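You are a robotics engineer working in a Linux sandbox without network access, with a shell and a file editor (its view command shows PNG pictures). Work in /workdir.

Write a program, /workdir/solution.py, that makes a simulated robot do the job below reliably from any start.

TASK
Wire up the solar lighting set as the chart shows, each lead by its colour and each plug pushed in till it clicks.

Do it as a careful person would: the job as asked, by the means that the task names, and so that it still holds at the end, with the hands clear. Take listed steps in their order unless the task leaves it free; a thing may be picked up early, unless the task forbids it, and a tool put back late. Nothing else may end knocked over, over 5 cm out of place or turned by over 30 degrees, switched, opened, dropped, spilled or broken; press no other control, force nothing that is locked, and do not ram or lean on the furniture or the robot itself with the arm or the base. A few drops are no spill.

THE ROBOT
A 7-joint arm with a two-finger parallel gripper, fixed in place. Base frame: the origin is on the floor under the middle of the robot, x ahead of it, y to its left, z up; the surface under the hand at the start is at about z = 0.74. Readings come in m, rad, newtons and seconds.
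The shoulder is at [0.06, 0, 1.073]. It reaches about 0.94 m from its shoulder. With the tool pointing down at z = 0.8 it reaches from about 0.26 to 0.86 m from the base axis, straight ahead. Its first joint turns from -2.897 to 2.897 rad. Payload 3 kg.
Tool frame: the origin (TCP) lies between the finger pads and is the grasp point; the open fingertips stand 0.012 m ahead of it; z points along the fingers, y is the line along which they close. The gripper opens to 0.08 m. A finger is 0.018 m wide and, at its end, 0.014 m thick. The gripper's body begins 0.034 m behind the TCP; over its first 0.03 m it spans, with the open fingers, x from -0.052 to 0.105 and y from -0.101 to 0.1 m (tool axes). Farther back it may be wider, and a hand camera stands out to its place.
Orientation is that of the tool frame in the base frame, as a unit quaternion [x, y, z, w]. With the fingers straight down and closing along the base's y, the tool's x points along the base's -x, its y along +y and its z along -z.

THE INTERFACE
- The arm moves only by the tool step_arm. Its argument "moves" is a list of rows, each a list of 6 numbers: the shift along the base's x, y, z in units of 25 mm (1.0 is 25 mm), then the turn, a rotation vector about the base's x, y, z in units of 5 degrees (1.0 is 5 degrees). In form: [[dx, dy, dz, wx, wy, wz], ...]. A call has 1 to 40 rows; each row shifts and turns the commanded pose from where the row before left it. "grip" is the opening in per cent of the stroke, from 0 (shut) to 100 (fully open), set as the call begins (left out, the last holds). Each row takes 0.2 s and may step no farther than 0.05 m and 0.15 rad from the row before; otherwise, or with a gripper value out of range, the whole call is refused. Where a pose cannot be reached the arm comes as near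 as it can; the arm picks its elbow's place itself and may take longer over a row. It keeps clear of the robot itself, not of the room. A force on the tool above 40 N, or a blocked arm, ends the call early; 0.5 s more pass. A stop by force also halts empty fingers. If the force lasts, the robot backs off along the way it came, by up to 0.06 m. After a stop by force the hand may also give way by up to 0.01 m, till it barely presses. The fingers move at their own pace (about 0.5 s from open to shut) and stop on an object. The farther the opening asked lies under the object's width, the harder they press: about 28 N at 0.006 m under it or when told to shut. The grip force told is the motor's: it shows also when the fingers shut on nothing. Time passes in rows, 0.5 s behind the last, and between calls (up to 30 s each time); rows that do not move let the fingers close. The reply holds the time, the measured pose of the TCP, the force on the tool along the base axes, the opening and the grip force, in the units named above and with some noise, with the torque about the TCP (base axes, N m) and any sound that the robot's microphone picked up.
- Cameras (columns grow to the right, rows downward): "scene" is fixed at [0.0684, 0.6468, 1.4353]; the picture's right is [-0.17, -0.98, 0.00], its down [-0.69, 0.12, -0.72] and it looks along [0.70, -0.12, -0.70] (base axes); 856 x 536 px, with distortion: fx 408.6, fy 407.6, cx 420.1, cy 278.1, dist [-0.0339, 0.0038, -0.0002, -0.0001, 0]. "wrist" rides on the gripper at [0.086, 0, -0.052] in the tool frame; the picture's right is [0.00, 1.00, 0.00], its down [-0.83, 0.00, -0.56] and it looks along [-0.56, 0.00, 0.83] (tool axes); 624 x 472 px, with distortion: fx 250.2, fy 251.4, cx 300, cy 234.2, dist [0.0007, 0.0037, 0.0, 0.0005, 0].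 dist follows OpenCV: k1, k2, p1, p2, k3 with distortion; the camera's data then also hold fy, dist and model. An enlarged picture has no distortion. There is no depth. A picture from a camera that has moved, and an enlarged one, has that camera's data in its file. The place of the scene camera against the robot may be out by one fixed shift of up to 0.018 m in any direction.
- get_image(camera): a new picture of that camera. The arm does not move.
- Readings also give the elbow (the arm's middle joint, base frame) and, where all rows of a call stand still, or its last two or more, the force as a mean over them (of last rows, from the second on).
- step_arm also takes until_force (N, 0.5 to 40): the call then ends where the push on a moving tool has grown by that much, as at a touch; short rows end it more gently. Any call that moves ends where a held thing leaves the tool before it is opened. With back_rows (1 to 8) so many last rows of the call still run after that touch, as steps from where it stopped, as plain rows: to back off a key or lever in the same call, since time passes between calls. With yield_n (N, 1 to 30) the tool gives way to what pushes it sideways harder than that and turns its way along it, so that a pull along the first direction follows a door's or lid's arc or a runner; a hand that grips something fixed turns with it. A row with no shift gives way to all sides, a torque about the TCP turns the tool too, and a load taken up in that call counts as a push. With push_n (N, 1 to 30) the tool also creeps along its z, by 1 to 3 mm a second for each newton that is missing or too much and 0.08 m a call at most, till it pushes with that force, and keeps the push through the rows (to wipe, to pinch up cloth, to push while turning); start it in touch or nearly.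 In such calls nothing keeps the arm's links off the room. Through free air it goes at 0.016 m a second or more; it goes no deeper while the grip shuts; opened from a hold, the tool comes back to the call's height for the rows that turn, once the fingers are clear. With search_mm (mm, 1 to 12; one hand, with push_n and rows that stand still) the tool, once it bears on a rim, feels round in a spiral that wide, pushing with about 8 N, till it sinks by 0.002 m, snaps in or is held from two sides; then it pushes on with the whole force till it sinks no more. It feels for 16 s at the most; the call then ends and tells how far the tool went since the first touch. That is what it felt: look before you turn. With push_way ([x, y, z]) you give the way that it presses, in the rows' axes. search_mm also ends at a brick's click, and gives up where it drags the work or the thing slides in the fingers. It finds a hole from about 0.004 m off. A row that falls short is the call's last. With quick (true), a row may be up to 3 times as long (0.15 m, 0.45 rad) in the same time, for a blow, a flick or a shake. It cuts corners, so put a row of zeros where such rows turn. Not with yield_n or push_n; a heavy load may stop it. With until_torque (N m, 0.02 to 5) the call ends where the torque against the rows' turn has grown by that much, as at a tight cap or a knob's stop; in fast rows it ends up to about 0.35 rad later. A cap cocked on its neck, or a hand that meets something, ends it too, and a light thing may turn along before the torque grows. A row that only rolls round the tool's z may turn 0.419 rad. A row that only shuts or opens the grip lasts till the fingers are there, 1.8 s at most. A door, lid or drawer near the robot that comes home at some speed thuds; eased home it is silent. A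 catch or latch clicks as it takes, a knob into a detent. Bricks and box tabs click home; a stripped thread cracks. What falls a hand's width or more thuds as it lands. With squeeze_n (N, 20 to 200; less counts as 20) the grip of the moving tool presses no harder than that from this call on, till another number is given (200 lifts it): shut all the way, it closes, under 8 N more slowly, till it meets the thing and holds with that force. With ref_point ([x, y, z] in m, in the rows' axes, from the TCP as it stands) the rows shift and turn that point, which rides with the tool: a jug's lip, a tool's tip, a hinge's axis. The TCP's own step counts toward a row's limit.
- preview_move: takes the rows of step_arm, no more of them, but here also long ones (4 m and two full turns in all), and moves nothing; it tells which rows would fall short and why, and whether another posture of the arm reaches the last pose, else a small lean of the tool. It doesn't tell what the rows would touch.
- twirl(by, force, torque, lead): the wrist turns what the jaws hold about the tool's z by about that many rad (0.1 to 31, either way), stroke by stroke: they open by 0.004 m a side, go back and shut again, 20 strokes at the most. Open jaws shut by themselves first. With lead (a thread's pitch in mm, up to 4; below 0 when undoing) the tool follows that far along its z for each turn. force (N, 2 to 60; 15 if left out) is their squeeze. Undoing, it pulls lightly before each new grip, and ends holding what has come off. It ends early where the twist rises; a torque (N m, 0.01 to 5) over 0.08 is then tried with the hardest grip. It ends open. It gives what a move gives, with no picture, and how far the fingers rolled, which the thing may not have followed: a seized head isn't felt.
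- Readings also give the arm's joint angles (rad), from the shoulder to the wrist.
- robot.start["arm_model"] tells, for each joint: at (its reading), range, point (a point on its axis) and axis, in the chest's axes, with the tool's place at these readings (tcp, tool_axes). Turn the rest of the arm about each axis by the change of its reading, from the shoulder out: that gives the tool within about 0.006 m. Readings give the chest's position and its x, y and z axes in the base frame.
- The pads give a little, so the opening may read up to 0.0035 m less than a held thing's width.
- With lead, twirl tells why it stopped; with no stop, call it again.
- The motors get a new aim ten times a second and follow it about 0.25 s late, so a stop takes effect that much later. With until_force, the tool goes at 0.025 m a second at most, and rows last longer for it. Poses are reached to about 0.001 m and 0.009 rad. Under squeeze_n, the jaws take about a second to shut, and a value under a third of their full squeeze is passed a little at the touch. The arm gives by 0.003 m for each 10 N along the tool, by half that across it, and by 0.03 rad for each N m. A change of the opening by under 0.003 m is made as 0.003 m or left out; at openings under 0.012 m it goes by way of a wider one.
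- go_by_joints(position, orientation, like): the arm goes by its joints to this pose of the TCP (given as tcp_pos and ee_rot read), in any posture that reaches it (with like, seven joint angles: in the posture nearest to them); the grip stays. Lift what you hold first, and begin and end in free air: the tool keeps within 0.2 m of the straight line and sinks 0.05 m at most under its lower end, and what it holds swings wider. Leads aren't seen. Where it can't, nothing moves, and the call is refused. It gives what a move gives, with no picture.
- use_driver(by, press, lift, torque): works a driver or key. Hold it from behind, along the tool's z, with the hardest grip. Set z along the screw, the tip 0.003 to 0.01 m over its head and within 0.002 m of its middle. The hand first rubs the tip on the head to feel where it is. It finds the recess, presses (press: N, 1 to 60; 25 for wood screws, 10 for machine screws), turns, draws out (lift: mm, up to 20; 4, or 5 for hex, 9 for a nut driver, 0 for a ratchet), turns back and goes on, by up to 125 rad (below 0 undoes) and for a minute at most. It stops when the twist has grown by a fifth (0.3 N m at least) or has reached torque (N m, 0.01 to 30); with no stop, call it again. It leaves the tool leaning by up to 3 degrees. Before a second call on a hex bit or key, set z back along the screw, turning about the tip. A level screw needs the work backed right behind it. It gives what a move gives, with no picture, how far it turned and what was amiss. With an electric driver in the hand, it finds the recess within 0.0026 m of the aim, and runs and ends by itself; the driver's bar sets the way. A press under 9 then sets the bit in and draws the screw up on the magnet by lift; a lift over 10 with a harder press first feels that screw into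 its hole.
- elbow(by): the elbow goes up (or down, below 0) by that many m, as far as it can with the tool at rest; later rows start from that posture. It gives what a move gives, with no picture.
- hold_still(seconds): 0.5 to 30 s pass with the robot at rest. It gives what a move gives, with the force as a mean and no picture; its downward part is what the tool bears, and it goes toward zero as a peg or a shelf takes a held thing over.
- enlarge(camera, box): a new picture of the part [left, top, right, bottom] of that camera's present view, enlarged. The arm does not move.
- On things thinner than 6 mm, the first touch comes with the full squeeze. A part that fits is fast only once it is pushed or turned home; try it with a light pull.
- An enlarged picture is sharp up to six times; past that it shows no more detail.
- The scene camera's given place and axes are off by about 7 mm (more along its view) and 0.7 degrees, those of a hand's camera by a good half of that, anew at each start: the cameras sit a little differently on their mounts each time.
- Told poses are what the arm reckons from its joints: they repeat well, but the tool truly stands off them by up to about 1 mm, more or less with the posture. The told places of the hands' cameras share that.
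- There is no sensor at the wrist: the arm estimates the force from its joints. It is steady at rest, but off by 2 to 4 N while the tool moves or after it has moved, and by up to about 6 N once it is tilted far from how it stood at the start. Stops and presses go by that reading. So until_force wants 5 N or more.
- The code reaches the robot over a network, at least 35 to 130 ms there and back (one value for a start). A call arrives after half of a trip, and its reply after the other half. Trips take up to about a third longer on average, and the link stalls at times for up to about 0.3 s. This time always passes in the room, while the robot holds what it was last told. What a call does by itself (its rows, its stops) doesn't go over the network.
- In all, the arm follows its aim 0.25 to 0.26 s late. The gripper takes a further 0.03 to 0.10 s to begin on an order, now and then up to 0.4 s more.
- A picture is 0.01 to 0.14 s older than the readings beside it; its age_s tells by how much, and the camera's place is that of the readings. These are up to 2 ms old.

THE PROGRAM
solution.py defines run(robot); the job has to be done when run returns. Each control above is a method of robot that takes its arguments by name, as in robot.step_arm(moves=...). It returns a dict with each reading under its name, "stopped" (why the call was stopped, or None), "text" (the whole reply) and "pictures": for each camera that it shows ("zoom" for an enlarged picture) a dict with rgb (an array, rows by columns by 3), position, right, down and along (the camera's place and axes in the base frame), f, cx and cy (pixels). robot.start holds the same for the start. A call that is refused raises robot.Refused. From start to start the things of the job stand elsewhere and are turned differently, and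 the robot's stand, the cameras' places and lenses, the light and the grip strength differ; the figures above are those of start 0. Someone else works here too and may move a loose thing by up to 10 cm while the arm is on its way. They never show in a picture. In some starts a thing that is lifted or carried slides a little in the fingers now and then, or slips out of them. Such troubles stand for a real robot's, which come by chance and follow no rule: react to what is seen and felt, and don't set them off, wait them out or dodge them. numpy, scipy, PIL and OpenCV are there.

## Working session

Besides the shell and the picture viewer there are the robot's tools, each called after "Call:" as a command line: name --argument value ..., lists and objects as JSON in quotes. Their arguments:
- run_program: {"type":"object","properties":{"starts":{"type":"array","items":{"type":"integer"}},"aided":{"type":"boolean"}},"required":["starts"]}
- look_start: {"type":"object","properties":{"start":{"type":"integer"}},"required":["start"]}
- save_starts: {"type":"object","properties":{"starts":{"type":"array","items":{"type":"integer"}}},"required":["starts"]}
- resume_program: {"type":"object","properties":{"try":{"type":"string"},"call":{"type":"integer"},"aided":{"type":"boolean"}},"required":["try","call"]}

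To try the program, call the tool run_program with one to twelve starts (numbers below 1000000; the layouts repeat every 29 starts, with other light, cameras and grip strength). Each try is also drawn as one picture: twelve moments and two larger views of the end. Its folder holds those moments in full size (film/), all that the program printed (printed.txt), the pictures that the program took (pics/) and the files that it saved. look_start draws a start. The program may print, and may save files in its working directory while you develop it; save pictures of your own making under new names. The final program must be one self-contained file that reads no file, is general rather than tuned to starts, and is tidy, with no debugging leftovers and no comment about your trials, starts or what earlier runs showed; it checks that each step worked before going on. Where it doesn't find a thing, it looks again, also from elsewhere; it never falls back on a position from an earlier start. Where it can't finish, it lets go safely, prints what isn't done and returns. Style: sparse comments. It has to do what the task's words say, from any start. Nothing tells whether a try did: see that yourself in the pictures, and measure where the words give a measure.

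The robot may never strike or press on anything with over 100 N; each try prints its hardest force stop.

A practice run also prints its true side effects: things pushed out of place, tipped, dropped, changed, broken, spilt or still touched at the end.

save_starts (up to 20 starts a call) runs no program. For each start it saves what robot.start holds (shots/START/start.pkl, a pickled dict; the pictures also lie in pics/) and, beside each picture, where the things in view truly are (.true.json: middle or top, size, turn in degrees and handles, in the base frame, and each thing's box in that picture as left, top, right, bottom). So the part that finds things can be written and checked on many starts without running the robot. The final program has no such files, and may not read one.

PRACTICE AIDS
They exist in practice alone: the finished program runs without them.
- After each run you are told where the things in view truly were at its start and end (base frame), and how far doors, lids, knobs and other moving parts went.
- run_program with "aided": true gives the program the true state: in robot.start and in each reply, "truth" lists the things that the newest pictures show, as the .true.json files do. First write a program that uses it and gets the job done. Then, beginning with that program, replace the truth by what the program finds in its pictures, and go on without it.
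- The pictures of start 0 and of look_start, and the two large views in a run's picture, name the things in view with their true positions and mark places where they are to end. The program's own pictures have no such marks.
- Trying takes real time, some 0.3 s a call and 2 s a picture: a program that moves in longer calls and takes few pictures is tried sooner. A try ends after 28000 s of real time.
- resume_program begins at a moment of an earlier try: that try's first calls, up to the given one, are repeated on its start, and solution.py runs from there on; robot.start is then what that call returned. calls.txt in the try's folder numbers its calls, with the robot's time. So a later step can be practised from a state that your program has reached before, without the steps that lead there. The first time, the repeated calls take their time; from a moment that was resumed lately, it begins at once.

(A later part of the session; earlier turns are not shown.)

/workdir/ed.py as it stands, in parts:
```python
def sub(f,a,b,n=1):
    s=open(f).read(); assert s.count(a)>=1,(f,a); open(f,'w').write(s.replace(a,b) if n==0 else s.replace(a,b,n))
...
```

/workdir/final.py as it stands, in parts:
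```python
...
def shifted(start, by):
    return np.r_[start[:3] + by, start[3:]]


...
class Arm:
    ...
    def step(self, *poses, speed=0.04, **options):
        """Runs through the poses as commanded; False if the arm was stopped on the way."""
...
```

```bash
cd /workdir && cat build.sh && wc -l src/*.py && cat src/f_job.py
```

```text
#!/bin/bash
cd /workdir; cat src/[a-y]_*.py > final.py
if [ "$1" = final ]; then cp final.py solution.py; else cat final.py shim.py $1 > solution.py; fi
python3 -m py_compile solution.py && wc -l solution.py
  229 src/a_base.py
  149 src/b_board.py
   71 src/c_chart.py
  295 src/d_leads.py
  381 src/e_room.py
  352 src/f_job.py
 1477 total


class Hold:
    """How a plug sits in the fingers."""

    def __init__(self, plug, grasp):
        axes = tool_axes(*grasp[3:])
        self.front, self.axis = (axes.T @ vector * [1, 0, 1] for vector in (plug.front - grasp[:3], plug.axis))
        self.tilt = max(grasp[4] - plug.pitch, np.radians(30))

    def before(self, board, socket, gap):
        """The pose that has the plug's body that far from the face.

        A plug held askew has its tip in line with the socket at first and, once that is in, the part in the fingers.
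        """
        back = np.interp(gap, [0.004, 0.007], [GRASP_BACK, -PLUG_PIN])
        place = board.sockets[socket] - (gap + back) * board.ahead
        return pose(place - tool_axes(board.yaw, self.tilt) @ (self.front - back * self.axis), board.yaw, self.tilt)


class Job:
    CARRY_HEIGHT = TABLE + 0.075

    def __init__(self, robot):
        self.arm = Arm(robot)
        self.camera = Camera(self.arm)
        self.board, self.wires, self.plan, self.room = None, None, None, None
        self.seated, self.suspect = {}, set()
        self.felt, self.tried, self.relaid = [], [], []

    def station(self, gap=0.30, side=0.0):
        tilt = np.radians(-12)
        return pose(self.board.at(gap, side, 0.45) - tool_axes(self.board.yaw, tilt) @ CAMERA_AT, self.board.yaw, tilt)

    def go_to_station(self, goal, elbow=1):
        if not self.arm.near(goal) and not self.arm.hindrance(goal):
            self.arm.move(goal, grip=100)
        return self.arm.swing(goal, elbow)

    def first_reachable(self, paths):
        """The number of the first path that the arm can follow, if need be from another posture; else None."""
        for elbow in (None, 1, -1, 0):
            if elbow is None or self.go_to_station(self.station(), elbow):
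                too_far = True
                for number, path in enumerate(paths):
                    hindrance = self.arm.hindrance(*path)
                    if not hindrance:
                        return number
                    too_far &= "stretched" in hindrance
                if too_far:
                    break
        return None

    def can_reach(self, *path):
        return self.first_reachable([path]) is not None

    def look_from(self, goal, points):
        """A picture of the points from that pose, or from as near to it as the arm comes."""
        if not self.arm.move(goal) and "stretched" not in self.arm.reply["text"] and self.can_reach(goal):
            self.arm.move(goal)
        return self.camera.look(points)

    def find_board(self):
        for yaw in (0.0, 0.6, -0.6, 1.2, -1.2):
            self.arm.move(pose(0.42 * heading(yaw) + 1.15 * UP, yaw, 0.1), grip=100)
            for _ in range(4):
                view = self.camera.look()
                earlier, self.board = self.board, spot_board(view)
                if self.board is None:
                    break
                if earlier and np.linalg.norm(earlier.middle - self.board.middle) < 0.03:
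                    self.camera.cloth = cloth_colour(view.rgb)
                    return
                self.go_to_station(self.station())
        raise GiveUp("the board with the devices was not found")

    def read_wires(self):
        board = self.board
        for distance, turn, elevation, half in ((0.42, 0.0, 0.21, 0.26), (0.38, 0.0, 0.35, 0.24),
                                                (0.42, 0.15, 0.3, 0.3), (0.42, -0.15, 0.3, 0.3)):
            goal = camera_pose(board.at(-0.21, 0, 0.21), distance, board.yaw + turn, elevation)
            corners = [board.at(-0.21, side, height) for side in (-half, half) for height in (0.06, 0.27)]
            self.wires = read_chart(self.look_from(goal, corners))
            if self.wires:
                return
        raise GiveUp("the chart could not be read")

    def locate_sockets(self):
        board, sightings = self.board, []
        for stops in (np.linspace(0.365, -0.365, 5), np.linspace(-0.42, 0.42, 6), np.linspace(0.4, -0.4, 7)):
            for number, share in enumerate(stops):
                target, sign = board.at(0, share * board.length, SOCKET_HEIGHT), (-1) ** number
                for distance, turn, elevation, roll in ((0.21, 0.3, 0.4, 0.35), (0.26, -0.3, 0.8, -0.35))[::sign]:
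                    goal = camera_pose(target, distance, board.yaw + sign * turn, elevation, roll)
                    view = self.look_from(goal, [target - 0.11 * board.left, target + 0.11 * board.left])
                    sightings += [(view, point) for point in spot_sockets(view, board)]
            fit = fit_sockets(sightings, board, self.camera.mount)
            if fit:
                self.board, self.camera.mount = fit
                return
        raise GiveUp("the ten sockets were not found")

    def home(self, socket):
        return Plug(self.seated[socket], self.board.sockets[socket], self.board.yaw, socket=socket)

    def survey(self):
        """Makes out all leads, looking from elsewhere if one is unclear, and notes plugs that may have come out."""
        board, best, shown = self.board, None, set()
        for gap, side in ((0.30, 0.0), (0.30, 0.15), (0.30, -0.15), (0.36, 0.0)):
            if not self.go_to_station(self.station(gap, side)):
                continue
            if self.arm.width < 0.07:
                self.arm.grip(0.08)
            plan = Plan([self.camera.look([board.at(near, edge) for near in (-0.04, gap + 0.16)
                                           for edge in (-0.02 * sign, 0.56 * sign)]) for sign in (-1, 1)],
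                        board, self.camera.cloth)
            shown |= {socket for socket in self.seated if plan.shows(self.home(socket))}
            plugs = []
            for colour in COLOURS:
                plugs += plan.leads(colour, [wire[1:] for wire in self.wires if wire[0] == colour],
                                    [self.home(socket) for socket in self.seated if self.seated[socket] == colour])
            merit = sum(1.0 if plug.doubt < Plan.NO_LINK else 0.5 for plug in plugs)
            if best is None or merit > best[0]:
                best = merit, plugs, plan
            if merit == SOCKETS:
                break
        if best is None:
            raise GiveUp("the arm could not get to where it sees the table")
        if "pop" in self.arm.sounds:
            self.suspect, self.felt, self.arm.sounds = set(self.seated), [], ""
        self.suspect |= {socket for socket in self.seated if socket not in shown and self.felt.count(socket) < 2}
        self.plan, self.room = best[2], Room(board, self.wires, self.seated, best[1])
        return Planner(self.room, self.plan, self.tried, self.relaid)

    def inspect(self, plug):
        """The plug's exact pose from two close views; None if it isn't where it was seen."""
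        middle, views = plug.at(PLUG_BODY / 2), []
        above = np.sin(1.08) * UP - np.cos(1.08) * self.board.ahead
        for swing in (0.32, -0.32):
            way = Rotation.from_rotvec(swing * plug.axis).apply(above)
            turn = np.clip(wrap(np.arctan2(-way[1], -way[0]) - self.board.yaw), -0.7, 0.7)
            goal = self.room.kept_off(camera_pose(middle, 0.24, self.board.yaw + turn, np.arcsin(way[2])))
            views.append(self.look_from(goal, plug.patch([-0.02, 0.06], [-0.04, 0.04])))
        fitted, quality = fit_plug(plug, views, self.camera.cloth, [0.004, 0.004, 0.003, 0.15, 0.1])
        above_table = fitted.at(PLUG_BODY / 2)[2] - TABLE - PLUG_RADIUS - PLUG_BODY / 2 * abs(np.sin(fitted.pitch))
        if above_table < 0.003:
            fitted.front[2] -= above_table
        return fitted if quality > 0.55 else None

    def find_cable(self, plug, grasp):
        """The grasp set right by two close views, as a cable may stand off the table; None if it isn't there."""
        spot = plug.cable[np.linalg.norm(plug.cable[:, :2] - grasp[:2], axis=1).argmin()]
        ray = self.plan.along_rays(spot, TABLE + CABLE_RADIUS + np.arange(0.0, 0.07, 0.001))
        elevation = np.interp(np.linalg.norm(spot[:2]), [0.4, 0.65], [1.4, 1.08])
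        middle, left = camera_pose(ray[15], 0.22, self.board.yaw, elevation), heading(grasp[3] + np.pi / 2)
        corners = ray[[0, -1], None] + 0.025 * np.array([heading(angle) for angle in np.arange(0, 6.2, np.pi / 4)])
        views = [self.look_from(self.room.kept_off(shifted(middle, side * left)), corners) for side in (0.07, -0.07)]
        found = fit_cable(plug.colour, ray, grasp[3], views, self.camera.cloth)
        return found and pose(np.r_[found[0][:2], max(grasp[2], found[0][2] + 0.005)], found[1], 0.0)

    def close_on(self, grasp, opening):
        """Comes down to the grasp and shuts the fingers; False if the way was blocked."""
        arm, close = self.arm, shifted(grasp, 0.006 * UP)
        if not arm.move(shifted(grasp, 0.13 * UP), grip=opening / 0.0008):
            return False
        # A guarded move also ends at a joint's limit, where a plain one shifts the elbow and goes on.
        if not arm.step(close, speed=0.008, until_force=12):
            if arm.reply["stopped"] or not arm.move(close, speed=0.005):
                return False
        arm.settle(close)
        if not arm.step(grasp, speed=0.0015, until_force=10) and not arm.step(shifted(arm.aim, 0.001 * UP)):
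            return False
        if arm.tcp[2] < grasp[2] - 0.0004:
            arm.step(shifted(arm.aim, (grasp[2] - arm.tcp[2]) * UP))
        return arm.near(grasp, 0.003, 0.05) and arm.grip(0.0)

    def holds_plug(self):
        return 0.0095 < self.arm.width < 0.0135

    def let_go(self, opening):
        """Away from the sockets the fingers open fully just above the table, so that no cable stays hung on them."""
        arm = self.arm
        arm.grip(opening)
        if self.board.gap(arm.tcp) > 0.05:
            arm.step(shifted(arm.aim, 0.013 * UP), speed=0.007)
            arm.grip(0.08)
        path = self.room.way_out(arm.aim)
        if not arm.move(*path):
            arm.move(path[-1])

    def carry_path(self, grasp, hold, socket, draw):
        """From the grasp to before the socket; the plug is first drawn back by draw."""
        drawn = shifted(grasp, 0.002 * UP - draw * heading(grasp[3]))
        start, end = drawn.copy(), hold.before(self.board, socket, 0.045)
        start[2] = end[2] = self.CARRY_HEIGHT
        path = ([drawn] if draw else []) + list(np.linspace(start, end, 7))
        return [self.room.kept_off(goal) for goal in path] + [hold.before(self.board, socket, 0.022)]

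    def push(self, *poses, firm=False):
        """Pushes the held plug through the poses, then takes the force off; True if it clicked.

        A plug that clicks only at the very end, or any that clicks if firm is set, gets a second push.
        """
        arm, ahead, clicks = self.arm, self.board.ahead, self.arm.sounds.count("snap")
        arm.step(*poses, speed=0.0016, until_force=22)
        late = arm.sounds.count("snap") == clicks
        arm.step(shifted(arm.aim, (arm.tcp - arm.aim[:3]) @ ahead * ahead))
        clicked = arm.sounds.count("snap") > clicks
        if clicked and (late or firm):
            self.push(shifted(arm.aim, 0.008 * ahead))
        return clicked

    def insert(self, hold, socket):
        """Tries the socket's middle first, then feels round it; a pin that jams in the mouth is set straighter.

        It gives up once the hand gets nearly all the way without a click, as the plug has then slid in the fingers.
        """
        arm, board = self.arm, self.board

        def short_of(goal):
            return (goal[:3] - arm.tcp) @ board.ahead

        for side, rise in ((0, 0), (0, -0.003), (0, 0.003), (0.003, 0), (-0.003, 0), (0, -0.006), (0, 0.006)):
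            before, mouth, inside, beyond = (shifted(hold.before(board, socket, gap), side * board.left + rise * UP)
                                             for gap in (0.014, 0.007, 0.004, -0.0075))
            if not (self.holds_plug() and arm.move(before, speed=0.005)):
                break
            arm.settle(before)
            if self.push(mouth, inside, beyond):
                return True
            for lift in (0.002, -0.002):
                if short_of(inside) < 0.002 and short_of(beyond) > 0.004:
                    mend = (lift - rise / 2) * UP - side / 2 * board.left
                    arm.step(shifted(inside, mend), speed=0.0016, until_force=15)
                    if self.push(shifted(beyond, mend), firm=True):
                        return True
            slid = short_of(beyond) <= 0.004
            arm.step(mouth, before, speed=0.005)
            if slid:
                break
        return False

    def put_down(self):
        arm = self.arm
        spot = self.room.kept_off(shifted(arm.aim, -max(0.0, 0.09 - self.board.gap(arm.tcp)) * self.board.ahead))
        low = np.r_[spot[:2], lowest(spot[4]) + 0.006, spot[3:]]
        arm.step(spot, self.room.kept_off(low), speed=0.015, until_force=12)

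    def plug_in(self, plug):
        """False if the arm can't get at the plug."""
        arm, room, socket = self.arm, self.room, self.room.socket(plug)
        self.tried.append(plug.front)
        seen = self.inspect(plug)
        if seen is None:
            return True
        grasp = room.grasp(seen)
        hold = Hold(seen, grasp)
        home, draw = hold.before(self.board, socket, -0.004), 0.025 * room.pinned(plug)
        if not self.can_reach(shifted(grasp, 0.13 * UP), grasp, *self.carry_path(grasp, hold, socket, draw),
                              home, *room.way_out(home)):
            self.tried.append(plug.front)
            return False
        if self.close_on(grasp, PLUG_OPENING) and self.holds_plug():
            hold = Hold(seen, arm.now)
            if arm.move(*self.carry_path(grasp, hold, socket, draw), speed=0.02) and self.insert(hold, socket):
                self.seated[socket] = plug.colour
                self.tried.pop()
            elif self.holds_plug():
                self.put_down()
        self.let_go(PLUG_OPENING + 0.004)
        return True

    def press_home(self, socket):
        """Feels whether a plug is still in its socket, and pushes it in again."""
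        arm, plug = self.arm, self.home(socket)
        grasp = self.room.grasp(plug)
        clear, above, _ = self.room.way_out(grasp)
        self.felt.append(socket)
        if not self.can_reach(shifted(above, 0.06 * UP), above, clear, grasp, *self.room.way_out(grasp)):
            return
        if arm.move(shifted(above, 0.06 * UP), above, clear, grip=(PLUG_OPENING + 0.004) / 0.0008):
            if arm.step(grasp, speed=0.008, until_force=12):
                arm.grip(0.0)
                if self.holds_plug():
                    self.push(shifted(grasp, 0.012 * self.board.ahead))
                else:
                    del self.seated[socket]
        self.let_go(PLUG_OPENING + 0.004)

    def move_cable(self, plug, layings):
        """Moves the plug's cable in one of these ways; False if the arm can follow none."""
        arm, room = self.arm, self.room
        layings = [way for way in layings if room.clears([way.grasp, *way.lift, *way.carry, *way.lower])]
        number = self.first_reachable([[shifted(way.grasp, 0.13 * UP), way.grasp, *way.lift, *way.carry, *way.lower,
                                        *room.way_out(way.lower[-1])] for way in layings])
        if number is None:
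            return False
        planned, lift, carry, lower = layings[number]
        self.tried += [planned[:3], lower[-1][:3]]
        grasp = self.find_cable(plug, planned)
        if grasp is None or room.hand_room(grasp) < 0.002:
            return True
        lift = [room.kept_off(np.r_[goal[:2], max(goal[2], grasp[2]), grasp[3:]]) for goal in lift]
        if self.close_on(grasp, CABLE_OPENING) and 0.0012 < arm.width < 0.0055:
            self.relaid.append(room.wire(plug))
            tether = {"until_force": 10} if plug.loose_ends() == 1 else {}
            if arm.step(*lift, speed=0.02, until_force=10) and arm.step(*carry, speed=0.02, **tether):
                arm.step(*lower, speed=0.005, until_force=10)
            else:
                arm.step(shifted(grasp, 0.008 * UP), speed=0.005, until_force=10)
        self.let_go(CABLE_OPENING)
        return True

    def wire_up(self):
        idle = 0
        for _ in range(50):
            planner = self.survey()
            if self.suspect:
                while self.suspect:
                    self.press_home(self.suspect.pop())
            elif len(self.seated) == SOCKETS:
                return
            elif not any(self.plug_in(plug) if layings is None else self.move_cable(plug, layings)
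                         for plug, layings in planner.choices()):
                idle, self.tried = idle + 1, []
                if idle == 3:
                    raise GiveUp("no remaining plug could be found and taken")
        raise GiveUp("too many attempts failed")

    def unfinished(self):
        if not self.wires:
            return "no lead is plugged in"
        sure = set(self.seated) - self.suspect
        return "; ".join(f"the {colour} lead from socket {first + 1} to socket {second + 1} is not fully plugged in"
                         for colour, first, second in self.wires if not {first, second} <= sure)


def run(robot):
    job = Job(robot)
    try:
        job.find_board()
        job.read_wires()
        job.locate_sockets()
        job.wire_up()
    except (GiveUp, robot.Refused) as reason:
        if job.room and job.arm.tcp[2] < TABLE + 0.2:
            if job.arm.width < 0.0135:
                job.put_down()
            job.let_go(PLUG_OPENING + 0.004)
        print(f"Not done, as {reason}: {job.unfinished()}.")
    else:
        print("All five leads are wired as the chart shows.")
```

```bash
cd /workdir && cat src/a_base.py && cat ed.py && cat smoke.py
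```

```text
"""Wires the solar lighting set: reads the chart, then plugs in each lead end by end."""
import collections
import itertools

import cv2
import numpy as np
from scipy import ndimage
from scipy.optimize import least_squares
from scipy.spatial import cKDTree
from scipy.spatial.transform import Rotation

TABLE = 0.74
UP = np.array([0.0, 0.0, 1.0])
COLOURS = ("yellow", "red", "white")

# The hand camera in the tool frame; its axes are right, down, along.
CAMERA_AT = np.array([0.086, 0.0, -0.052])
CAMERA_LEAN = np.radians(34.3)
CAMERA_AXES = np.array([[0.0, 1.0, 0.0],
                        [-np.cos(CAMERA_LEAN), 0.0, -np.sin(CAMERA_LEAN)],
                        [-np.sin(CAMERA_LEAN), 0.0, np.cos(CAMERA_LEAN)]])

# The set's parts (m).
SOCKETS = 10
SOCKET_HEIGHT = 0.040
SOCKET_RADIUS = 0.0032
BOARD_LEDGE = 0.003
PLUG_RADIUS = 0.0065
PLUG_BODY = 0.028
PLUG_PIN = 0.009
PLUG_LENGTH = 0.038
CABLE_RADIUS = 0.0022
CABLE_LENGTH = 0.355
CABLE_STEP = 0.003


class GiveUp(Exception):
    pass


def heading(yaw):
    return np.array([np.cos(yaw), np.sin(yaw), 0.0])


def wrap(angle):
    return (angle + np.pi) % (2 * np.pi) - np.pi


def tool_axes(yaw, tilt, roll=0.0):
    """Fingers down, leaning by tilt toward the heading yaw, with the camera behind them."""
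    turn = Rotation.from_euler("ZXY", [yaw, roll, -tilt]).as_matrix()
    return turn * np.array([-1.0, 1.0, -1.0])


def pose(position, yaw, tilt, roll=0.0):
    return np.r_[position, yaw, tilt, roll]


def shifted(start, by):
    return np.r_[start[:3] + by, start[3:]]


def turned(start, by):
    return np.r_[start[:3], start[3] + by, start[4:]]


def camera_pose(target, distance, yaw, elevation, roll=0.0):
    """The tool pose that has the target in the middle of the picture."""
    tilt = np.pi / 2 - CAMERA_LEAN - elevation
    axes = tool_axes(yaw, tilt, roll)
    return pose(target - axes @ (CAMERA_AT + distance * CAMERA_AXES[2]), yaw, tilt, roll)


class Arm:
    """Moves through poses [x, y, z, yaw, tilt, roll] and keeps track of the commanded one."""

    def __init__(self, robot):
        self.robot = robot
        self.aim = np.zeros(6)
        self.sounds = ""
        self.take(robot.start)
        self.aim = self.now.copy()

    def take(self, reply):
        self.reply = reply
        self.tcp = np.array(reply["tcp_pos"], float)
        self.axes = Rotation.from_quat(reply["ee_rot"]).as_matrix()
        yaw, roll, pitch = Rotation.from_matrix(self.axes * np.array([-1.0, 1.0, -1.0])).as_euler("ZXY")
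        self.now = pose(self.tcp, self.aim[3] + wrap(yaw - self.aim[3]), -pitch, roll)
        self.force = np.array(reply["ft_force"], float)
        self.width = reply["gripper_width"]
        self.sounds += str(reply.get("heard", ""))

    def rows(self, poses, speed, turn=0.12):
        rows, last = [], self.aim
        for goal in poses:
            change = goal - last
            count = int(max(1, np.ceil(np.linalg.norm(change[:3]) / speed),
                            np.ceil(np.linalg.norm(change[3:]) / turn)))
            frames = [tool_axes(*(last + change * i / count)[3:]) for i in range(count + 1)]
            for before, after in zip(frames, frames[1:]):
                rotation = Rotation.from_matrix(after @ before.T).as_rotvec()
                rows.append(np.r_[change[:3] / count / 0.025, rotation / np.radians(5)].tolist())
            last = goal
        return rows

    def step(self, *poses, speed=0.04, **options):
        """Runs through the poses as commanded; False if the arm was stopped on the way."""
        rows = self.rows(poses, speed)
        self.aim = poses[-1].copy()
        for first in range(0, len(rows), 40):
            self.take(self.robot.step_arm(moves=rows[first:first + 40], **options))
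            if self.reply["stopped"] or "out of reach" in self.reply["text"]:
                self.aim = self.now.copy()
                return False
        return True

    def near(self, goal, distance=0.003, angle=0.02):
        return (np.linalg.norm(self.now[:3] - goal[:3]) < distance
                and np.abs(self.now[3:] - goal[3:]).max() < angle)

    def move(self, *poses, **options):
        """A move through free air; True if the last pose was reached."""
        if not self.step(*poses, **options):
            return False
        if not self.near(poses[-1]):
            self.aim = self.now.copy()
            self.step(poses[-1], **options)
        return self.near(poses[-1])

    def settle(self, goal):
        """Takes up what the arm lacks of a pose that it has just gone to."""
        for _ in range(2):
            if not self.near(goal, 0.0006, 0.012):
                self.aim = self.now.copy()
                self.step(goal)

    def hindrance(self, *poses):
        """Why the arm would fall short on its way through the poses; empty if it wouldn't."""
        for speed, turn in ((0.04, 0.12), (0.1, 0.25), (0.3, 0.5), (1.0, 1.0)):
            rows = self.rows(poses, speed, turn)
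            if len(rows) <= 40:
                break
        text = self.robot.preview_move(moves=rows[:40])["text"]
        return text if "fall short" in text else ""

    def swing(self, goal, elbow):
        """Takes up the pose with the elbow out to one side (1 or -1) or up (0); for free air only."""
        bearing = np.arctan2(goal[1], goal[0])
        like = np.array([bearing + 1.6 * elbow, 0.65 if elbow else -0.1, -1.85 * elbow, 2.0, 0.5 * elbow, 1.55,
                         bearing - goal[3] - 0.5 * elbow])
        if self.near(goal) and np.abs(like - self.reply["joint angles"]).max() < 0.6:
            return True
        orientation = Rotation.from_matrix(tool_axes(*goal[3:])).as_quat().tolist()
        try:
            self.take(self.robot.go_by_joints(position=goal[:3].tolist(), orientation=orientation, like=like.tolist()))
        except self.robot.Refused:
            return False
        self.now[3] = goal[3] + wrap(self.now[3] - goal[3])
        self.aim = self.now.copy()
        return self.move(goal)

    def grip(self, opening):
        return self.step(self.aim, grip=min(100.0, opening / 0.0008))


class View:
    """A picture of the hand camera; mount is the camera's place and misturn in its own axes."""

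    def __init__(self, picture, tcp, mount):
        self.rgb = picture.get("rgb")
        self.focal = np.array([picture["f"], picture.get("fy", picture["f"])], float)
        self.middle = np.array([picture["cx"], picture["cy"]], float)
        self.told_axes = np.array([picture["right"], picture["down"], picture["along"]], float)
        self.tcp = tcp
        self.remount(mount)

    def remount(self, mount):
        self.place = self.tcp + mount[:3] @ self.told_axes
        self.axes = Rotation.from_rotvec(mount[3:]).as_matrix() @ self.told_axes

    def project(self, points):
        local = (points - self.place) @ self.axes.T
        return local[..., :2] / np.maximum(local[..., 2:], 1e-4) * self.focal + self.middle

    def sees(self, points):
        pixels = self.project(points)
        return ((pixels >= 1) & (pixels <= np.array(self.rgb.shape[1::-1]) - 2)).all(-1)

    def sample(self, points, image=None):
        """The picture's values at a 2D array of points; zero outside it."""
        pixels = np.clip(self.project(points), -9, 9999).astype(np.float32)
        image = self.rgb if image is None else image
        return cv2.remap(image.astype(np.float32), pixels, None, cv2.INTER_LINEAR)


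class Camera:
    def __init__(self, arm):
        self.arm = arm
        picture = arm.robot.start["pictures"]["wrist"]
        self.lens = {key: picture[key] for key in ("f", "cx", "cy")}
        self.size = np.array(picture["rgb"].shape[1::-1])
        self.mount = np.r_[CAMERA_AXES @ CAMERA_AT, np.zeros(3)]
        self.cloth = None

    def look(self, points=None):
        """Takes a picture, enlarged so that the given points just fit into it."""
        robot = self.arm.robot
        if points is None:
            return View(robot.get_image(camera="wrist")["pictures"]["wrist"], self.arm.tcp, self.mount)
        right, down, along = CAMERA_AXES @ self.arm.axes.T
        whole = View(dict(self.lens, right=right, down=down, along=along), self.arm.tcp, self.mount)
        pixels = np.clip(whole.project(np.reshape(points, (-1, 3))), 0, self.size)
        low, high = pixels.min(0), pixels.max(0)
        span = self.size * np.clip(((high - low) / self.size).max(), 1 / 6, 0.9)
        corner = np.clip((low + high - span) / 2, 0, self.size - span)
        box = [int(round(value)) for value in np.r_[corner, corner + span]]
        return View(robot.enlarge(camera="wrist", box=box)["pictures"]["zoom"], self.arm.tcp, self.mount)


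def grid(origin, across, down, columns, rows):
    return origin + np.multiply.outer(columns, across)[None] + np.multiply.outer(rows, down)[:, None]


def cloth_colour(rgb):
    """The colour of the green table top, the reference for all other colours."""
    pixels = rgb.reshape(-1, 3).astype(float)
    green = (pixels[:, 1] > 1.12 * pixels[:, 0]) & (pixels[:, 1] > 1.02 * pixels[:, 2]) & (pixels[:, 1] > 30)
    return np.median(pixels[green], 0) if green.sum() > 500 else None
def sub(f,a,b,n=1):
    s=open(f).read(); assert s.count(a)>=1,(f,a); open(f,'w').write(s.replace(a,b) if n==0 else s.replace(a,b,n))
def between(f,a,b,new):
    s=open(f).read(); i=s.index(a); j=s.index(b,i) if b else len(s); open(f,'w').write(s[:i]+new+s[j:])
A='src/a_base.py'; B='src/b_board.py'; C='src/c_chart.py'; D='src/d_leads.py'; E='src/e_room.py'; F='src/f_job.py'
# smoke.py RUNPREFIX... : runs the planner's first choices of each logged survey on a mock robot
import sys,time,collections
from dv import *
from multiprocessing import Pool
class Mock:
    class Refused(Exception): pass
    def __init__(s,g,mode):
        s.p=g[:3].copy(); s.R=Rotation.from_matrix(tool_axes(*g[3:])); s.w=.08; s.thing=.0118; s.mode=mode; s.n=0; s.job=None; s.least=1
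        s.start=dict(s.rep(),pictures={'wrist':dict(f=250,cx=300,cy=234,rgb=np.zeros((472,624,3)))})
    def rep(s,**k): return dict(dict(tcp_pos=s.p.tolist(),ee_rot=s.R.as_quat().tolist(),ft_force=[0,0,0],gripper_width=s.w,stopped=None,text='',**{'joint angles':[0]*7}),**k)
    def step_arm(s,moves,grip=None,**k):
        s.n+=1; assert 1<=len(moves)<=40; json.dumps([moves,grip,k])
        if grip is not None: assert 0<=grip<=100; s.w=max(grip*.0008,s.thing)
        for m in moves:
            m=np.array(m); assert np.linalg.norm(m[:3])*.025<=.05 and np.linalg.norm(m[3:])*np.radians(5)<=.15
            s.p=s.p+m[:3]*.025; s.R=Rotation.from_rotvec(m[3:]*np.radians(5))*s.R
            loc=((s.job.room.solid-s.p)@s.R.as_matrix())[:,None]
            if s.job.board.gap(s.p)>.05: s.least=min(s.least,np.maximum(HAND[:,0]-loc,loc-HAND[:,1]).max(2).min())
        b=s.job.board
        if b.gap(s.p)<.021 and k.get('until_force')==22:
            if s.mode==0: s.p=s.p-(.0225-b.gap(s.p))*b.ahead; return s.rep(heard='snap')
            if s.mode==1: s.p=s.p-(.0225-b.gap(s.p))*b.ahead
        return s.rep()
    def preview_move(s,moves): json.dumps(moves); return dict(text='')
def one(a):
    name,call=a; R=Run(name); b=R.board; out=[]
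    e=[e for e in R.surveys if e[1]==call][0]; P=R.plan(call); ps=survey_plugs(e)
    room=Room(b,R.wires,dict(e[2]),ps); ch=Planner(room,P,[],[]).choices()
    for k,(plug,lay) in enumerate(ch[:3]):
        j=Job.__new__(Job); j.board=b; r=Mock(j.station(),(call+k)%3); j=Job(r); r.job=j
        j.board,j.wires,j.plan,j.room=b,R.wires,P,room; j.seated=dict(e[2]); j.inspect=lambda p:p; j.find_cable=lambda p,g:g
        r.thing=.0118 if lay is None else .003
        ok=j.plug_in(plug) if lay is None else j.move_cable(plug,lay)
        if k==0 and j.seated: j.press_home(list(j.seated)[0]); j.unfinished()
        out.append((name,call,k,'plug' if lay is None else 'cable',bool(ok),r.n,round(r.least*1e3,1),lay is None and bool(room.pinned(plug)),lay and sum(not room.clears([w.grasp,*w.lift,*w.carry,*w.lower]) for w in lay),lay and len(lay)))
    return out
if __name__=='__main__':
    jobs=[(d[5:],e[1]) for a in sys.argv[1:] for d in sorted(glob.glob('runs/%s*'%a)) for e in Run(d[5:]).surveys]
    res=sum(Pool(8).map(one,jobs),[])
    print(len(res),collections.Counter((r[3],r[4]) for r in res))
    print('first choices with something odd:')
    for r in res:
        if r[2]==0 and (not r[4] or r[7] or r[8]) or r[6]<2: print(r)
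```

```bash
cd /workdir && rm -rf src_v4 && cp -r src src_v4 && python3 - <<'EOF'
from ed import *
sub(F,'''        arm.step(*poses, speed=0.0016, until_force=22)
        late = arm.sounds.count("snap") == clicks
''','''        ran_out = arm.step(*poses, speed=0.0016, until_force=22)
        late = arm.sounds.count("snap") == clicks
        if ran_out and late and (arm.aim[:3] - arm.tcp) @ ahead > 0.004:
            arm.step(shifted(arm.aim, 0.003 * ahead), speed=0.0016, until_force=8)
''')
EOF
./build.sh && timeout 500 python3 smoke.py 030_start54; cat src/b_board.py src/c_chart.py
```

```text
1557 solution.py
31 Counter({('plug', True): 21, ('cable', True): 10})
first choices with something odd:
('030_start54', 260, 0, 'plug', True, 21, np.float64(18.0), True, None, None)


class Board:
    """The plane of the devices' faces: ahead points into it, left runs along it."""

    def __init__(self, middle, yaw, length):
        self.middle, self.yaw, self.length = np.r_[middle[:2], TABLE], yaw, length
        self.ahead, self.left = heading(yaw), heading(yaw + np.pi / 2)
        self.sockets = None

    def at(self, gap, side, height=0.0):
        return self.middle - gap * self.ahead + side * self.left + height * UP

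    def gap(self, points):
        return (self.middle - points) @ self.ahead

    def side(self, points):
        return (points - self.middle) @ self.left


def is_cloth(tint):
    red, green, blue = np.moveaxis(tint, -1, 0)
    return (green > 0.35) & (np.abs(red - green) < 0.16 * green) & (np.abs(blue - green) < 0.14 * green)


def is_wood(tint):
    red, green, blue = np.moveaxis(tint, -1, 0)
    return (green > 0.3) & (red > 1.4 * green) & (red < 2.3 * green) & (blue < green) & (blue > 0.6 * green)


def spot_board(view):
    """Finds the board by its front edge: cloth before it, wood on it and devices above it."""
    cloth = cloth_colour(view.rgb)
    if cloth is None:
        return None
    tint = view.rgb / cloth
    facing = np.arctan2(view.axes[2, 1], view.axes[2, 0])
    rays = np.array([heading(facing + turn) for turn in np.arange(-1.4, 1.4, 0.005)])
    floor = np.r_[view.place[:2], TABLE] + np.arange(0.1, 1.0, 0.002)[:, None, None] * rays
    seen = view.sample(floor, tint)
    before = ndimage.uniform_filter1d(is_cloth(seen).astype(float), 6, axis=0)
    after = ndimage.uniform_filter1d(is_wood(seen).astype(float), 5, axis=0)
    step = np.roll(before, 5, axis=0) + np.roll(after, -3, axis=0)
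    step += 0.1 * np.gradient(seen[..., 0] - seen[..., 1], axis=0)
    edge = floor[(step > 1.4) & (step == ndimage.maximum_filter1d(step, 15, axis=0))]
    if len(edge) < 40:
        return None
    above = view.sample(edge[None] + SOCKET_HEIGHT * UP, tint)[0]
    edge = edge[~is_wood(above) & above.any(1)]
    if len(edge) < 40:
        return None

    best = []
    for yaw in np.arange(-np.pi / 2, np.pi / 2, 0.005):
        depth = edge @ heading(yaw)
        order = np.sort(depth)
        counts = np.searchsorted(order, order + 0.008) - np.arange(len(order))
        if counts.max() > len(best):
            best = edge[np.abs(depth - order[counts.argmax()] - 0.004) <= 0.0041]
    centre = best.mean(0)
    ahead = np.r_[np.linalg.svd(best[:, :2] - centre[:2], full_matrices=False)[2][1], 0.0]
    ahead *= np.sign(ahead @ centre)
    line = Board(centre + BOARD_LEDGE * ahead, np.arctan2(ahead[1], ahead[0]), 0.0)
    sides = np.sort(line.side(best))
    sides = max(np.split(sides, np.flatnonzero(np.diff(sides) > 0.1) + 1), key=len)
    band = view.sample(grid(line.at(0, 0, SOCKET_HEIGHT), line.left, UP,
                            np.arange(sides[0], sides[-1] + 0.004, 0.004), np.zeros(1)), tint)[0]
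    if sides[-1] - sides[0] < 0.2 or is_wood(band).mean() > 0.4:
        return None
    return Board(line.at(0, (sides[0] + sides[-1]) / 2), line.yaw, sides[-1] - sides[0])


def peaks(score, least, apart):
    """Rows of (column, row, score) of the local maxima, best first, to a fraction of a pixel."""
    found = []
    tops = (score > least) & (score == ndimage.maximum_filter(score, apart))
    for row, column in np.argwhere(tops[1:-1, 1:-1]) + 1:
        place = []
        for low, top, high in (score[row, column - 1:column + 2], score[row - 1:row + 2, column]):
            place.append(0.5 * (low - high) / min(low - 2 * top + high, -1e-9))
        found.append((column + place[0], row + place[1], score[row, column]))
    return np.array(sorted(found, key=lambda peak: -peak[2])).reshape(-1, 3)


def correlate(grey, template, mask):
    margin = len(template) // 2
    score = cv2.matchTemplate(np.pad(grey, margin, "edge").astype(np.float32), template.astype(np.float32),
                              cv2.TM_CCOEFF_NORMED, mask=mask.astype(np.float32))
    return np.nan_to_num(score, posinf=0.0, neginf=0.0)


def spot_sockets(view, board):
    """Points on the face plane where a dark disc with a brighter rim stands on a plain face."""
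    pixel, margin = 0.0003, 24
    sides = np.arange(-board.length / 2, board.length / 2, pixel)
    heights = np.arange(-0.026, 0.026, pixel)
    origin = board.at(0, 0, SOCKET_HEIGHT)
    points = grid(origin, board.left, UP, sides, heights)
    grey = view.sample(points).max(2)
    radius = np.hypot(*np.mgrid[-margin:margin + 1, -margin:margin + 1]) * pixel
    score = np.max([correlate(grey, np.clip((radius - size) / 0.0006 + 0.5, 0, 1), radius < size + 0.0006)
                    for size in SOCKET_RADIUS * np.array([0.9, 1.0, 1.1])], axis=0)
    score[ndimage.minimum_filter(view.sees(points), 2 * margin + 3, mode="constant") == 0] = 0.0
    found = []
    for column, row, _ in peaks(score, 0.7, 31):
        patch = grey[int(row) - margin:int(row) + margin + 1, int(column) - margin:int(column) + margin + 1]
        contrast = np.percentile(patch[radius < 0.0043], 85) - np.median(patch[radius < 0.002])
        if patch[(radius > 0.0052) & (radius < 0.0072)].std() < 0.16 * contrast:
            found.append(origin + (sides[0] + column * pixel) * board.left + (heights[0] + row * pixel) * UP)
    return found


def fit_sockets(sightings, board, mount):
    """Fits the row of sockets, the camera's mount and each view's own slight shift to (view, point) sightings.

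    Gives the board with its sockets and the mount, or None if a socket has too few sightings.
    """
    sightings = sorted(sightings, key=lambda sighting: -board.side(sighting[1]))
    sides = np.array([board.side(point) for _, point in sightings])
    groups = np.split(np.arange(len(sides)), np.flatnonzero(np.diff(sides) < -0.018) + 1)
    groups = [group for group in groups if len(group) >= 2]
    if len(groups) != SOCKETS:
        return None
    views = list(dict.fromkeys(view for view, _ in sightings))
    marks = [(number, sightings[i][0], sightings[i][0].project(sightings[i][1]))
             for number, group in enumerate(groups) for i in group]

    def plane(values):
        found = Board(board.at(values[6], 0), board.yaw + values[7], board.length)
        found.sockets = np.array([found.at(0, side, SOCKET_HEIGHT) for side in values[9:9 + SOCKETS]])
        return found

    def misses(values):
        sockets, shifts = plane(values).sockets + values[8] * UP, values[9 + SOCKETS:].reshape(-1, 2)
        for view in views:
            view.remount(values[:6])
        return np.array([(view.project(sockets[number]) - pixel) / view.focal
                         * np.linalg.norm(sockets[number] - view.place) + shifts[views.index(view)]
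                         for number, view, pixel in marks])

    first = np.r_[mount, 0, 0, 0, [sides[group].mean() for group in groups], np.zeros(2 * len(views))]
    spread = np.r_[[0.005] * 3, [0.008] * 3, 0.05, 0.1, 0.0006, [1.0] * SOCKETS, [0.0005] * 2 * len(views)]
    values = least_squares(lambda values: np.r_[misses(values).ravel() / 0.00015, (values - first) / spread],
                           first, loss="soft_l1", x_scale=0.001).x
    shifts = np.linalg.norm(values[9 + SOCKETS:].reshape(-1, 2), axis=1)
    steady = shifts[[views.index(mark[1]) for mark in marks]] < 0.003
    good = steady & (np.linalg.norm(misses(values), axis=1) < 0.0006)
    counts = np.bincount([mark[0] for mark in marks], good)
    return (plane(values), values[:6]) if counts.min() >= 2 and good.mean() > 0.7 else None


def spot_dots(grey):
    """The chart's row of terminal dots, from left to right."""
    down, across = np.mgrid[-13:14, -13:14]
    radius = np.hypot(down, across)
    score = np.max([correlate(grey, np.clip(radius - size + 0.5, 0, 1),
                              (radius < size + 4) & ((down < 0) | (np.abs(across) > 0.85 * size) & (down < size)))
                    for size in (5.0, 6.0, 7.0, 8.0)], axis=0)
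    dots = peaks(score, 0.75, 15)[:40]
    best = np.zeros((0, 3))
    for first, second in itertools.combinations(dots[:, :2], 2):
        run, rise = second - first
        if abs(run) > 100 and abs(rise) < 0.2 * abs(run):
            row = dots[np.abs(dots[:, 1] - first[1] - (dots[:, 0] - first[0]) * rise / run) < 2.5]
            best = row if row[:, 2].sum() > best[:, 2].sum() else best
    return best[np.argsort(best[:, 0]), :2] if len(best) == SOCKETS else None


def pairings(items):
    if not items:
        yield []
    for other in items[1:]:
        for rest in pairings([item for item in items[1:] if item != other]):
            yield [(items[0], other)] + rest


def read_chart(view):
    """The wires as (colour, socket, socket), with the sockets counted from the left; None if unclear."""
    rgb = view.rgb[::-1, ::-1].astype(np.float32)
    tone = rgb / np.maximum(cv2.blur(cv2.dilate(cv2.blur(rgb, (3, 3)), np.ones((25, 25))), (15, 15)), 1)
    dots = spot_dots(tone[..., 0])
    if dots is None:
        return None
    width = np.linalg.norm(dots[-1] - dots[0]) / 95
    along = (dots[-1] - dots[0]) / np.linalg.norm(dots[-1] - dots[0])

    def tones(points, channel=0):
        return ndimage.map_coordinates(tone[..., channel], np.moveaxis(points, -1, 0)[::-1], order=1, mode="nearest")

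    def outlined(points, direction):
        reach = np.multiply.outer(np.linspace(0.6, 1.5, 7) * width, [-direction[1], direction[0]])[:, None]
        darkest = np.maximum(tones(points + reach).min(0), tones(points - reach).min(0))
        return np.clip((tones(points) - darkest) / 0.2, 0, 1)

    steps = np.arange(2 * width, 40 * width)[:, None]
    corners, colours = [], []
    for dot in dots:
        legs = []
        for angle in np.arctan2(along[1], along[0]) + np.pi / 2 + np.arange(-0.3, 0.3, 0.01):
            points = dot + steps * heading(angle)[:2]
            gain = np.cumsum(outlined(points, heading(angle)) * tones(points) - 0.4)
            legs.append((gain.max(), points[:gain.argmax() + 1], heading(angle)[:2]))
        _, points, direction = max(legs, key=lambda leg: leg[0])
        corners.append(points[-1] + width * direction)
        red, green, blue = (np.median(tones(points, channel)) for channel in range(3))
        colours.append("red" if green < 0.55 * red else "yellow" if blue < 0.65 * red else "white")

    joined = {}
    for first, second in itertools.combinations(range(SOCKETS), 2):
        run = corners[second] - corners[first]
        length = np.linalg.norm(run)
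        line = corners[first] + np.linspace(1.5 * width, length - 1.5 * width, 60)[:, None] * run / length
        level = abs(run[1] * along[0] - run[0] * along[1]) < 3 * width
        fill = max(outlined(line + np.linspace([0, left], [0, right], 60), along).mean()
                   for left, right in itertools.product(np.linspace(-width, width, 7), repeat=2))
        joined[first, second] = fill if level and colours[first] == colours[second] else 0.0
    wires = max(pairings(list(range(SOCKETS))), key=lambda pairs: sum(joined[pair] for pair in pairs))
    if min(joined[pair] for pair in wires) < 0.55:
        return None
    return [(colours[first], first, second) for first, second in wires]
```

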